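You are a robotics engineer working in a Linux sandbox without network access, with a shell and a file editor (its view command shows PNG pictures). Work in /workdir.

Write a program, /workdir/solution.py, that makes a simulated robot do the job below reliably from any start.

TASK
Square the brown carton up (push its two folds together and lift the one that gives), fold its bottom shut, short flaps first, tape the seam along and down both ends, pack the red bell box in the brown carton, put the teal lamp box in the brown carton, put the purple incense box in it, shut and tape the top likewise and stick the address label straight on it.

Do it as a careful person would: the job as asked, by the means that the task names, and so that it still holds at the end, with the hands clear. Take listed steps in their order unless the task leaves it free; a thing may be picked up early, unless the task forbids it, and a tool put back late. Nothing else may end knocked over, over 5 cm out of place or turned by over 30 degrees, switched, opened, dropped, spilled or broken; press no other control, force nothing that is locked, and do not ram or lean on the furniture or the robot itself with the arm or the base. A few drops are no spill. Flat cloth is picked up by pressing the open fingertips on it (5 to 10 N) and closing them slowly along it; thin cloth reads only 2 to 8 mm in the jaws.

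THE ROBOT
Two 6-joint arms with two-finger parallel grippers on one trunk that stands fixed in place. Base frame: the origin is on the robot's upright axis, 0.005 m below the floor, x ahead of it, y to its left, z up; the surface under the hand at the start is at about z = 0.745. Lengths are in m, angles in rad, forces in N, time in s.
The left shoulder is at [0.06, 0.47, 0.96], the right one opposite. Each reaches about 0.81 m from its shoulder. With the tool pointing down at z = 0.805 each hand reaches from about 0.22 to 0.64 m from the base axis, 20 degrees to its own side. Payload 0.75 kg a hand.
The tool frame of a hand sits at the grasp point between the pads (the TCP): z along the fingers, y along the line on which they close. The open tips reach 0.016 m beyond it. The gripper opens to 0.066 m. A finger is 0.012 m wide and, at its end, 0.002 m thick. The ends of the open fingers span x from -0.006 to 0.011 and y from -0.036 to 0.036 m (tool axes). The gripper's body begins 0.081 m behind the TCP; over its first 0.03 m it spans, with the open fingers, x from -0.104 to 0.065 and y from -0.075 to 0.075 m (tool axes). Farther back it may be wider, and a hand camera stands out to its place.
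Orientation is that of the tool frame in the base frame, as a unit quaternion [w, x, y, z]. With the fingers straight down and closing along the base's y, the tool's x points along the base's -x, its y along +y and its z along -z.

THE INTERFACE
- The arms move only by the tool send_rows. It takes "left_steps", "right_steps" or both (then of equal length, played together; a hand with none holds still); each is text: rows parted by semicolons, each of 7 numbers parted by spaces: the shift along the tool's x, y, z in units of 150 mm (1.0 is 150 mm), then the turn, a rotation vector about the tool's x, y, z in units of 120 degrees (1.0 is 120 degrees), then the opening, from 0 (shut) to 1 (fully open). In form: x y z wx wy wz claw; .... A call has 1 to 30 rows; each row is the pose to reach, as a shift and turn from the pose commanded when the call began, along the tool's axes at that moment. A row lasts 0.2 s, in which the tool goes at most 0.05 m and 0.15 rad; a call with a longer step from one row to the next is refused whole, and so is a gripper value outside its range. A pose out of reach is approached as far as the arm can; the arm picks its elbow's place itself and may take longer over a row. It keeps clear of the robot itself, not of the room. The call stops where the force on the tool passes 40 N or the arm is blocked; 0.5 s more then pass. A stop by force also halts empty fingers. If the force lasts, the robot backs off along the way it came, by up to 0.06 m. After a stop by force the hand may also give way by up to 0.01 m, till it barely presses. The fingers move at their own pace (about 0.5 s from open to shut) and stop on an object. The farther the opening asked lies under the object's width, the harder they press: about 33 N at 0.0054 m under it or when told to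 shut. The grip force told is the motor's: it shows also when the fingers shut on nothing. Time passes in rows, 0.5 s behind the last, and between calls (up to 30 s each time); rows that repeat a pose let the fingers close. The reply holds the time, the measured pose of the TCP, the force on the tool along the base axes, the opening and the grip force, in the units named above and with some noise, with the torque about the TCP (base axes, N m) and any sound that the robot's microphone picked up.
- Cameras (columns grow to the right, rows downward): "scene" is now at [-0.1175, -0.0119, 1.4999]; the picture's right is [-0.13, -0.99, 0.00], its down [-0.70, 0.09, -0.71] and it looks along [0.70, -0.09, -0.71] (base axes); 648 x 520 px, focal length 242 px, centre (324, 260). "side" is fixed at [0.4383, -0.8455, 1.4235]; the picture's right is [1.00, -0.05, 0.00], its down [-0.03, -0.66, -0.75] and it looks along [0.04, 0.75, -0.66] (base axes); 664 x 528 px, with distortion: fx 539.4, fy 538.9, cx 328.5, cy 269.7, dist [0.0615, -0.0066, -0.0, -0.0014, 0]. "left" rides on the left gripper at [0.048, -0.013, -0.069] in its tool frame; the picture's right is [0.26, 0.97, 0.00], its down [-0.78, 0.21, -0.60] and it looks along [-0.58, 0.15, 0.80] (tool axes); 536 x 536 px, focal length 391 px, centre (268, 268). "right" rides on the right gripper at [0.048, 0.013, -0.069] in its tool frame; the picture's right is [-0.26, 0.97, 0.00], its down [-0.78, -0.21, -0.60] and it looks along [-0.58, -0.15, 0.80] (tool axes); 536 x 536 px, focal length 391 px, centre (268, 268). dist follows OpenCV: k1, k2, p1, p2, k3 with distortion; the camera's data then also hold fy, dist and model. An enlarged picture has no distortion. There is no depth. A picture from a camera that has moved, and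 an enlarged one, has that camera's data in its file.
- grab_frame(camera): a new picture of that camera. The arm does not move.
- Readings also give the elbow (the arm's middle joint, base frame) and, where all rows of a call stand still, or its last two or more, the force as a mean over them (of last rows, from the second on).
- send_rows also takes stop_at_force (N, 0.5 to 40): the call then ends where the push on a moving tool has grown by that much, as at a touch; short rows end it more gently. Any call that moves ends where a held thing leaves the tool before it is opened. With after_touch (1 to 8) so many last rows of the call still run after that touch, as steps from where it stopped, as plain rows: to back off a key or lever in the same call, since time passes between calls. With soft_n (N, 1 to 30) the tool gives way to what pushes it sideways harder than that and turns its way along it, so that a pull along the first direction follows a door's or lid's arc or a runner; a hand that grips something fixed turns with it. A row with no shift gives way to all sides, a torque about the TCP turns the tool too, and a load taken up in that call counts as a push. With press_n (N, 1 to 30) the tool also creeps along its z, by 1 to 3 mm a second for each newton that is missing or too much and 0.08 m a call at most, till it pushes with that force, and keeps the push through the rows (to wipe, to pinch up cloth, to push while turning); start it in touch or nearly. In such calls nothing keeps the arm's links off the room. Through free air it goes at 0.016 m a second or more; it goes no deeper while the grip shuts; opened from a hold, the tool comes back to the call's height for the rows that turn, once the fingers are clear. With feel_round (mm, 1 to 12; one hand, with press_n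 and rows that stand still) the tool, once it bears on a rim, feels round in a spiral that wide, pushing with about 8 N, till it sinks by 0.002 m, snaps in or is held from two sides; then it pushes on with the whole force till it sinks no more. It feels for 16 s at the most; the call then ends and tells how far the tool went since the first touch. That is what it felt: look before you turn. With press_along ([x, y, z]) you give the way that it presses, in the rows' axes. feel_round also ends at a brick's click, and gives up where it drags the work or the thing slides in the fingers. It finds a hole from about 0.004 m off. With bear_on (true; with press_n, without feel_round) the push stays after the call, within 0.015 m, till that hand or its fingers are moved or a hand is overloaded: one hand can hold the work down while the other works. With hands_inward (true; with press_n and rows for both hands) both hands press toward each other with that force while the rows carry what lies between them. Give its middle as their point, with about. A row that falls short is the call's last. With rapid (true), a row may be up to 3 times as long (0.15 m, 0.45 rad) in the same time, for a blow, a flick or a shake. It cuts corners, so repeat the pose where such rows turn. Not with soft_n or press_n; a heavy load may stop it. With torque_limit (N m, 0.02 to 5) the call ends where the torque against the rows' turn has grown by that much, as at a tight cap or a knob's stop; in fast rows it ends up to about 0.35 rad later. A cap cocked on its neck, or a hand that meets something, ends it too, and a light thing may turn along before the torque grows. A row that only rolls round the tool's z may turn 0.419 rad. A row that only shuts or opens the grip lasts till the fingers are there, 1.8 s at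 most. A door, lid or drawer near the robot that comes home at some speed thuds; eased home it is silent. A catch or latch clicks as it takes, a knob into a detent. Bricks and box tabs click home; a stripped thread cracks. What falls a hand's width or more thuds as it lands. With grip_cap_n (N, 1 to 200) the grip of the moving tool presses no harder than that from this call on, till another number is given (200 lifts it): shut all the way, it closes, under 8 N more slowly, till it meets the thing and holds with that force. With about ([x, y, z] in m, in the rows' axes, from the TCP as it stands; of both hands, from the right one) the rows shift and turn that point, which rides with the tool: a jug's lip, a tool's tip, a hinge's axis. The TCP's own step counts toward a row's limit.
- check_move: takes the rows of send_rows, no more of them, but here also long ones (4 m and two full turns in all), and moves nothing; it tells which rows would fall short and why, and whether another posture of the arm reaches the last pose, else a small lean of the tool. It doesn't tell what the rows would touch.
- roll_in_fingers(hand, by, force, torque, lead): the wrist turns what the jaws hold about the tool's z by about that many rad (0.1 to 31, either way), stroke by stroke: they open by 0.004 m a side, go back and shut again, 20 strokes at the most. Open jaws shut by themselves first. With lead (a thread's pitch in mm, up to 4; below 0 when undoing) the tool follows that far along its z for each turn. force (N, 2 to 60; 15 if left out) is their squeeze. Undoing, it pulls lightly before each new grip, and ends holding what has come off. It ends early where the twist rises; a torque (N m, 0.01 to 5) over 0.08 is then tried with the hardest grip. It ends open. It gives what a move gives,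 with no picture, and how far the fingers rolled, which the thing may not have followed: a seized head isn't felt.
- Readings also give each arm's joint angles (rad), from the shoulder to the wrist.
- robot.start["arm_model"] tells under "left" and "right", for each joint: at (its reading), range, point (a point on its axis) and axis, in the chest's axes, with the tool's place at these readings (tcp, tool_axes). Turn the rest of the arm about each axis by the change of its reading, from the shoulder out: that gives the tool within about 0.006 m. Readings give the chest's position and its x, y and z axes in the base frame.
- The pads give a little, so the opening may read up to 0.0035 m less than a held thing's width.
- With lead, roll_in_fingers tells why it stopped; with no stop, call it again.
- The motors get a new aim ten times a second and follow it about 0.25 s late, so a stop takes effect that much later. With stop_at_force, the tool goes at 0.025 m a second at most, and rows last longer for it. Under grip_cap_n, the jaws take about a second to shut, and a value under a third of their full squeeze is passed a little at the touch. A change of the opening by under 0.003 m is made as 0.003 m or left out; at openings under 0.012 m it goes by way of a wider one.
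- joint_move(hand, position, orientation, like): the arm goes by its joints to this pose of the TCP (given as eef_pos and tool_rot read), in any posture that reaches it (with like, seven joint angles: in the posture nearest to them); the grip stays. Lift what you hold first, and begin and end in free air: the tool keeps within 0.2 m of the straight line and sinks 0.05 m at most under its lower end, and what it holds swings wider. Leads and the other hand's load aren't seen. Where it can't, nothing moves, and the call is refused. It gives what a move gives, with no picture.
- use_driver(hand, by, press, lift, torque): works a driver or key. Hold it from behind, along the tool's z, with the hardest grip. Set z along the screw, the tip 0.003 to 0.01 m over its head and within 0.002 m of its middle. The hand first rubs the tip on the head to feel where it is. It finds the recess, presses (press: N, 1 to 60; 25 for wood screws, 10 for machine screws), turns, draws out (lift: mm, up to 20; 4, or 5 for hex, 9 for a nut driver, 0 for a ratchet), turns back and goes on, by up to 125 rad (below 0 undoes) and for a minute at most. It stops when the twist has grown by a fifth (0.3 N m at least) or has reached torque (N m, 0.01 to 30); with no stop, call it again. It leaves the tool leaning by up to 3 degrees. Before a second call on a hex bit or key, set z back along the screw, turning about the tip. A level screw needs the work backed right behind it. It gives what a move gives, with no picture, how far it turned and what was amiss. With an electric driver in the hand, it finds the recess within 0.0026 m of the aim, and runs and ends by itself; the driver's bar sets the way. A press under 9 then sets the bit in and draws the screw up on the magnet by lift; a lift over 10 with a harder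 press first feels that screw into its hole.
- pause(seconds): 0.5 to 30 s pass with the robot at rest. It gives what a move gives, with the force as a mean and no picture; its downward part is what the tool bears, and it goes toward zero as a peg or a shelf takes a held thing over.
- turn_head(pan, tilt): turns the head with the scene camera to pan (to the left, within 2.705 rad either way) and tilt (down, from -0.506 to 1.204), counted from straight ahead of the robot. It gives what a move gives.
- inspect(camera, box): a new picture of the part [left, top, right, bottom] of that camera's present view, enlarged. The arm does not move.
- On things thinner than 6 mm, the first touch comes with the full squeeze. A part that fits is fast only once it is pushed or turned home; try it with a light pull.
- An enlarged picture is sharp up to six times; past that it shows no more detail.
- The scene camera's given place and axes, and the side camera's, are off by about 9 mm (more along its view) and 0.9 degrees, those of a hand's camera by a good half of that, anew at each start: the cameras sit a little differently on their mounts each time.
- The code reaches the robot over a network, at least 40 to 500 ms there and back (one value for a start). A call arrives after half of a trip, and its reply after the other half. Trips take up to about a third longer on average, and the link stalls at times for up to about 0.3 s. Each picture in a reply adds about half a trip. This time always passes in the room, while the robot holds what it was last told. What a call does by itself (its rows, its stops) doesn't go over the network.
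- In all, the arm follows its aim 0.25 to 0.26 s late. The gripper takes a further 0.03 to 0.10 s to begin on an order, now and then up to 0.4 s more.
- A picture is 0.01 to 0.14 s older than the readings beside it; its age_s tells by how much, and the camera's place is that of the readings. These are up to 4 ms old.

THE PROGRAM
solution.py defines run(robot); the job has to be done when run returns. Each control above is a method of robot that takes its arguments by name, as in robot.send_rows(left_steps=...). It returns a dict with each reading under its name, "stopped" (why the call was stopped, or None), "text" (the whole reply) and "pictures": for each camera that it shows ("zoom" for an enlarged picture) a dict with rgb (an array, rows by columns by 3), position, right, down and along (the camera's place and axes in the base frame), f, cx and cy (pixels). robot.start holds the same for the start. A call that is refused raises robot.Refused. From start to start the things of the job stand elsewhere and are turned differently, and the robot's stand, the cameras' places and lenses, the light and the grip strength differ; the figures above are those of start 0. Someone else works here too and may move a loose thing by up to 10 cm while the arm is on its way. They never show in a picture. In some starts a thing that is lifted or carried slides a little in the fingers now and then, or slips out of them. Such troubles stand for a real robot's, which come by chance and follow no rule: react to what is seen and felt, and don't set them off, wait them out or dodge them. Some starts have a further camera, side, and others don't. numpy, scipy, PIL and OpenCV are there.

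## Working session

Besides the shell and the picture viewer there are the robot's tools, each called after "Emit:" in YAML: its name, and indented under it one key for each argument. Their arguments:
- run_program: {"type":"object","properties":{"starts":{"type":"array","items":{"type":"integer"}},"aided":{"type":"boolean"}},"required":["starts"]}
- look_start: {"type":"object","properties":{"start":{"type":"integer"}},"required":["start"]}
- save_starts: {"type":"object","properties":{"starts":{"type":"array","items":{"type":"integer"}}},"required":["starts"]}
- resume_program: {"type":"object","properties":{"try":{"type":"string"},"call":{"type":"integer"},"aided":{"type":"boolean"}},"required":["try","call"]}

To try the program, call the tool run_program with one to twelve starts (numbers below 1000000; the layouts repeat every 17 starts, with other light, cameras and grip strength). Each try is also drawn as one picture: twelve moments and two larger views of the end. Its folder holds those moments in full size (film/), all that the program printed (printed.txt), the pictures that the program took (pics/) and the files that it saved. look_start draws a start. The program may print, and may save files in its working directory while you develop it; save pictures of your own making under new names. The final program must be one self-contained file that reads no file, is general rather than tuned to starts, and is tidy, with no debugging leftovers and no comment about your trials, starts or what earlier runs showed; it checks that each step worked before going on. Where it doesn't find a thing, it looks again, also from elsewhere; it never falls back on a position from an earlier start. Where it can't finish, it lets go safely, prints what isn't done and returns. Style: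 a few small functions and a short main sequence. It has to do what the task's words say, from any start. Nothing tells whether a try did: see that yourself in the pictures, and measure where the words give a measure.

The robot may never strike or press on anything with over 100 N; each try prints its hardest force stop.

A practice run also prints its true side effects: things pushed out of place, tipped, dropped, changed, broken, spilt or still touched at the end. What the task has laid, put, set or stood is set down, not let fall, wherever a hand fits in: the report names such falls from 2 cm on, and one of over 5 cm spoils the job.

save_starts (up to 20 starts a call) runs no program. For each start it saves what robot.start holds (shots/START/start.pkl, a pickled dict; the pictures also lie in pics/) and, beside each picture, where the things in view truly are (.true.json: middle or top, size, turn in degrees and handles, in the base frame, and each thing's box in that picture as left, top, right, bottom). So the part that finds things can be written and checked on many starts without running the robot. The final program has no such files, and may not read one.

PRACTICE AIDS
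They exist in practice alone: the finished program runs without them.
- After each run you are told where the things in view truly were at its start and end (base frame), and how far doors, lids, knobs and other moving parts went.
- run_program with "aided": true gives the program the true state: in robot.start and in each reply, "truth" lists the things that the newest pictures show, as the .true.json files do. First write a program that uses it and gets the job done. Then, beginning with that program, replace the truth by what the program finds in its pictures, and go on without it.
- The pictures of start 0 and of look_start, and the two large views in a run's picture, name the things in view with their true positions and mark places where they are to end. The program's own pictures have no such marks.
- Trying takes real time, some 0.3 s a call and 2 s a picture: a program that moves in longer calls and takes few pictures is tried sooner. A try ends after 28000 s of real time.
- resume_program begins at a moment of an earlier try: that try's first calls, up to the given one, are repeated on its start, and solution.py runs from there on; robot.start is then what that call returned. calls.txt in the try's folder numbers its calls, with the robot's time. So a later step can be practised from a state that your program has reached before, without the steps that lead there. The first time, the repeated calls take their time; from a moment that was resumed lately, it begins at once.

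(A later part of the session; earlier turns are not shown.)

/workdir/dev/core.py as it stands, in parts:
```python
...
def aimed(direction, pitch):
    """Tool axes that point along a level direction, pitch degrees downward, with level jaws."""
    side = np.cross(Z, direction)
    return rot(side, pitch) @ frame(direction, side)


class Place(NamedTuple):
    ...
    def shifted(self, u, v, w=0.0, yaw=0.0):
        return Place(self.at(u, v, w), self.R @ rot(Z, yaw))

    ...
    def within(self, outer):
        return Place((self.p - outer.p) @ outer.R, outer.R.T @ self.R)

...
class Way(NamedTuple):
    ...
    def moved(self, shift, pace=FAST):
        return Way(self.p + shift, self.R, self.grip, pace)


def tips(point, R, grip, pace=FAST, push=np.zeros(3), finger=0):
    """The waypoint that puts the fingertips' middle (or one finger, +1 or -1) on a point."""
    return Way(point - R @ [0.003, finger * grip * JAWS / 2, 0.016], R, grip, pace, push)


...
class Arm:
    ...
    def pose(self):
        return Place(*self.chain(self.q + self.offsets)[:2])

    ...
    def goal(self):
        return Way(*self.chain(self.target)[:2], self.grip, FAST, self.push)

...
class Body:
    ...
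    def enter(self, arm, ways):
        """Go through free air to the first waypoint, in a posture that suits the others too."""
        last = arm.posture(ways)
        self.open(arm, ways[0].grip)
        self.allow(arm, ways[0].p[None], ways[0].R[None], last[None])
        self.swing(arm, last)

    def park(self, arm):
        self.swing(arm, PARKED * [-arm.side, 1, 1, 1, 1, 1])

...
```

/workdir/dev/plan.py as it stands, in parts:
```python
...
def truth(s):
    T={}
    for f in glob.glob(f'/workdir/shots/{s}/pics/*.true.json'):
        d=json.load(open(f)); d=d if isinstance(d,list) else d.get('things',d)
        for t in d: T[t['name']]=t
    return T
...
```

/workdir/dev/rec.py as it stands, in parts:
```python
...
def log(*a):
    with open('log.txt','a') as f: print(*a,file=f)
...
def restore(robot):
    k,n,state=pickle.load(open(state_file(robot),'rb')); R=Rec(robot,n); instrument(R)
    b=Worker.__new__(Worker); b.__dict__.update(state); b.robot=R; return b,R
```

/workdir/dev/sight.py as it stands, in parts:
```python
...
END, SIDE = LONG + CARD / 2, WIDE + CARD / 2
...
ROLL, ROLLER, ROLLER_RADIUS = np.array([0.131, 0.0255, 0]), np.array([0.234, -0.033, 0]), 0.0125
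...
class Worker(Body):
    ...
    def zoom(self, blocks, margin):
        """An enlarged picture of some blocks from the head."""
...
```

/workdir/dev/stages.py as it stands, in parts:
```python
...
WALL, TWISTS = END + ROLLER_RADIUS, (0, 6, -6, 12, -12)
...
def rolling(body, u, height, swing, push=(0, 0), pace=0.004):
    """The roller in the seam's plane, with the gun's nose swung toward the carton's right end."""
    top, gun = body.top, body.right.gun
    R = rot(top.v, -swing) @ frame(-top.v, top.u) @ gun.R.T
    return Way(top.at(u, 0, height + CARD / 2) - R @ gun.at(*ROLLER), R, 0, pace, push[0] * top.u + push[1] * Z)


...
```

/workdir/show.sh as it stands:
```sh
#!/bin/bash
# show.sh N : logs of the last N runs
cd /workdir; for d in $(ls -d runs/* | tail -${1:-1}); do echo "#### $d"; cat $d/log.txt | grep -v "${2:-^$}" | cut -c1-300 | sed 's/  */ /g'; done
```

```bash
cd /workdir; cat > solution.py <<'E'
import sys; sys.path.insert(0,'/workdir/dev')
from rec import *
def run(robot):
    b,R=restore(robot); l,r=b.arms; top=b.top; b.zoom(b.work,.03)
    def go(*rows,show=True):
        b.heard=[]; b.go(r,*[rolling(b,*x) for x in rows]); g=(r.pose@r.gun).shifted(*ROLLER).within(top); c=(b.gauge.at(*R.truth['brown carton']['centre'])-top.p)@top.R
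        return f"({g.p[0]*1000:.0f},{g.p[2]*1000:.0f}) c{c[0]*1000:.0f} {''.join(x[0] for x in b.heard)}"
    log(go((0.22, 0.04, -20,(0,0),FAST),(WALL + 0.02, -0.04, -63,(0,0),STEADY)))
    log(go((WALL,-.046,-63)),*[go((WALL,-.046,-63,(-f,0))) for f in (3,6,8)],*[go((WALL,z,-65,(-8,0))) for z in np.linspace(-.04,-.004,7)])
    log(go((WALL + 0.005, 0.02, -60),(0.118, 0.022, -8, (0, 0), STEADY), (0.118, ROLLER_RADIUS, -8, (0, -9))),*[go((u, ROLLER_RADIUS, -8, (0, -9))) for u in np.linspace(.11,0,12)])
    b.go(l,l.goal.moved(0.04*Z-0.03*top.u)); b.park(l)
    log(go((-0.118, ROLLER_RADIUS, -8, (0, -9),.0025)),go((-END, 0.022, 0), (-WALL, 0.022, 35, (0, 0), STEADY),(-WALL - 0.008, 0.002, 66, (0, 0), STEADY)))
    press = tips(top.at(-.07, 0.066, 0.004), aimed(rot(Z, -35) @ top.u, 38) @ rot(Z, -30), 0, SLOW, -13 * Z); above = press.moved(0.03 * Z + 0.01 * (top.v - top.u))
    b.enter(l,[above,press]); b.go(l,press)
    log(*[go((-WALL,-.004,66,(f,0))) for f in (0,4,8)],*[go((-WALL,-.012,66,(f,0))) for f in (8,11)],*[go((-WALL,-.03,66,(f,0))) for f in (8,11,14,17)],*[go((-WALL,z,66,(12,0))) for z in (-.04,-.046,-.05)])
E
```

```text
(no output)
```

Emit:
resume_program:
  try: "073_start3"
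  call: 207
  aided: true

```text
start 3: the program ran to its end; ended at 623 s after 50 calls; force stops 0; side effects: order gun is still touched; carton back bottom is still touched; picture: runs/074_start3/film.png
truly, at the start (base frame, m): brown carton middle [0.44, -0.084, 0.751], turned -83.0 degrees; red bell box middle [0.527, 0.228, 0.799], turned -94.0 degrees; brown carton inside top [0.395, -0.09, 0.838], turned -83.0 degrees; teal lamp box middle [0.521, 0.128, 0.791], turned -94.0 degrees; purple incense box middle [0.609, 0.172, 0.779], turned -94.0 degrees; address label middle [0.384, 0.188, 0.837], turned -94.0 degrees; brown carton left bottom flap middle [0.346, -0.061, 0.758], turned to 0.0 degrees (shut 90.0, open 0.0); brown carton front bottom flap middle [0.346, -0.096, 0.751], turned to 0.0 degrees (shut 90.0, open 0.0); brown carton left wall middle [0.435, -0.049, 0.758], turned to 2.0 degrees (shut 90.0, open 0.0); brown carton back bottom flap middle [0.368, -0.265, 0.761], turned to 0.0 degrees (shut 90.0, open 0.0); label feeder middle [0.41, 0.186, 0.799], turned -94.0 degrees; brown carton back wall middle [0.461, -0.253, 0.761], turned to 178.0 degrees (shut 90.0, open 0.0); brown carton right bottom flap middle [0.376, -0.299, 0.754], turned to -0.0 degrees (shut 90.0, open 0.0); brown carton left top flap middle [0.524, -0.038, 0.758], turned to 0.0 degrees (shut 90.0, open 0.0); brown carton front top flap middle [0.533, -0.073, 0.751], turned to 0.0 degrees (shut 90.0, open 0.0); brown carton right wall middle [0.465, -0.288, 0.754], turned to 2.0 degrees (shut 90.0, open 0.0)
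truly, at the end (base frame, m): brown carton middle [0.279, -0.14, 0.886], turned -71.0 degrees; red bell box middle [0.527, 0.229, 0.799], turned -94.0 degrees; brown carton inside top [0.361, -0.112, 0.931], turned -71.0 degrees; teal lamp box middle [0.52, 0.129, 0.791], turned -94.0 degrees; purple incense box middle [0.609, 0.173, 0.779], turned -94.0 degrees; address label middle [0.384, 0.189, 0.837], turned -94.0 degrees; brown carton left bottom flap middle [0.334, -0.041, 0.933], turned to 90.0 degrees (shut 90.0, open 0.0); red tape gun middle [0.296, 0.107, 0.984], turned -73.0 degrees; brown carton back bottom flap middle [0.404, -0.103, 0.936], turned to 90.3 degrees (shut 90.0, open 0.0); brown carton left wall middle [0.322, 0.001, 0.886], turned to 88.0 degrees (shut 90.0, open 0.0); brown carton back wall middle [0.445, -0.088, 0.886], turned to 92.0 degrees (shut 90.0, open 0.0); brown carton front bottom flap middle [0.32, -0.126, 0.936], turned to 90.2 degrees (shut 90.0, open 0.0); brown carton right bottom flap middle [0.389, -0.188, 0.933], turned to 90.0 degrees (shut 90.0, open 0.0); brown carton left top flap middle [0.322, 0.001, 0.796], turned to 0.2 degrees (shut 90.0, open 0.0); brown carton back top flap middle [0.444, -0.089, 0.792], turned to 0.6 degrees (shut 90.0, open 0.0); brown carton right wall middle [0.402, -0.229, 0.886], turned to 88.0 degrees (shut 90.0, open 0.0)
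truly, parts that move: brown carton left bottom flap turns from 90 (shut) to 0 (open) degrees: 0 at the start, 0 to 90 on the way, 90 at the end; brown carton front bottom flap turns from 90 (shut) to 0 (open) degrees: 0 at the start, -5.6 to 90.3 on the way, 90.2 at the end; brown carton left wall turns from 90 (shut) to 0 (open) degrees: 2 at the start, 2 to 135 on the way, 88 at the end; brown carton back bottom flap turns from 90 (shut) to 0 (open) degrees: 0 at the start, 0 to 90.3 on the way, 90.3 at the end; brown carton back wall turns from 90 (shut) to 0 (open) degrees: 178 at the start, 45 to 178 on the way, 92 at the end; brown carton right bottom flap turns from 90 (shut) to 0 (open) degrees: -0 at the start, -0 to 148.8 on the way, 90 at the end; brown carton left top flap turns from 90 (shut) to 0 (open) degrees: 0 at the start, 0 to 0.2 on the way, 0.2 at the end; brown carton front top flap turns from 90 (shut) to 0 (open) degrees: 0 at the start, -0.6 to 3.9 on the way, 0.5 at the end
```

```bash
cd /workdir; ./show.sh 1 heard
```

```text
#### runs/074_start3
(156,-40) c-2 
(137,-47) c-2 (137,-48) c-2 (135,-50) c-4 (133,-51) c-5 (133,-50) c-5 (132,-40) c-5 r (132,-35) c-5 (132,-30) c-5 (131,-23) c-5 (131,-18) c-5 r (131,-12) c-5 
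(119,13) c-2 r (108,12) c-2 (97,12) c-2 r (87,12) c-2 (76,11) c-2 r (67,12) c-2 (57,12) c-2 r (46,12) c-2 (36,12) c-2 r (26,12) c-2 (16,12) c-2 r (6,12) c-2 (-4,11) c-2 r
(-124,10) c-18 rrrrr (-146,3) c-0 
(-136,-4) c-0 (-132,-5) c-0 (-130,-5) c-0 (-130,-12) c-0 (-128,-14) c-0 (-127,-32) c-0 (-128,-33) c-0 (-126,-34) c-0 (-123,-35) c-0 (-123,-42) c-0 (-123,-48) c-0 (-123,-53) c-0 
```

```bash
cd /workdir && ls && wc -l dev/*.py && ls -d tries/* 2>/dev/null | tail -5
```

```text
dev
mont.py
pics
runs
shots
show.sh
solution.py
start0
    16 dev/calfit.py
    21 dev/calfit2.py
   439 dev/core.py
   266 dev/core_v1.py
   103 dev/dbg.py
    25 dev/diag.py
    15 dev/dry.py
    10 dev/ed.py
    16 dev/handview.py
    85 dev/kin.py
     7 dev/kp.py
    19 dev/layouts.py
   111 dev/lib.py
    28 dev/ortho.py
    54 dev/plan.py
    60 dev/pnp.py
   113 dev/rec.py
    37 dev/servo.py
    21 dev/servofit.py
   329 dev/sight.py
   302 dev/sight_v1.py
   514 dev/stages.py
   158 dev/stages_v1.py
  2749 total
```

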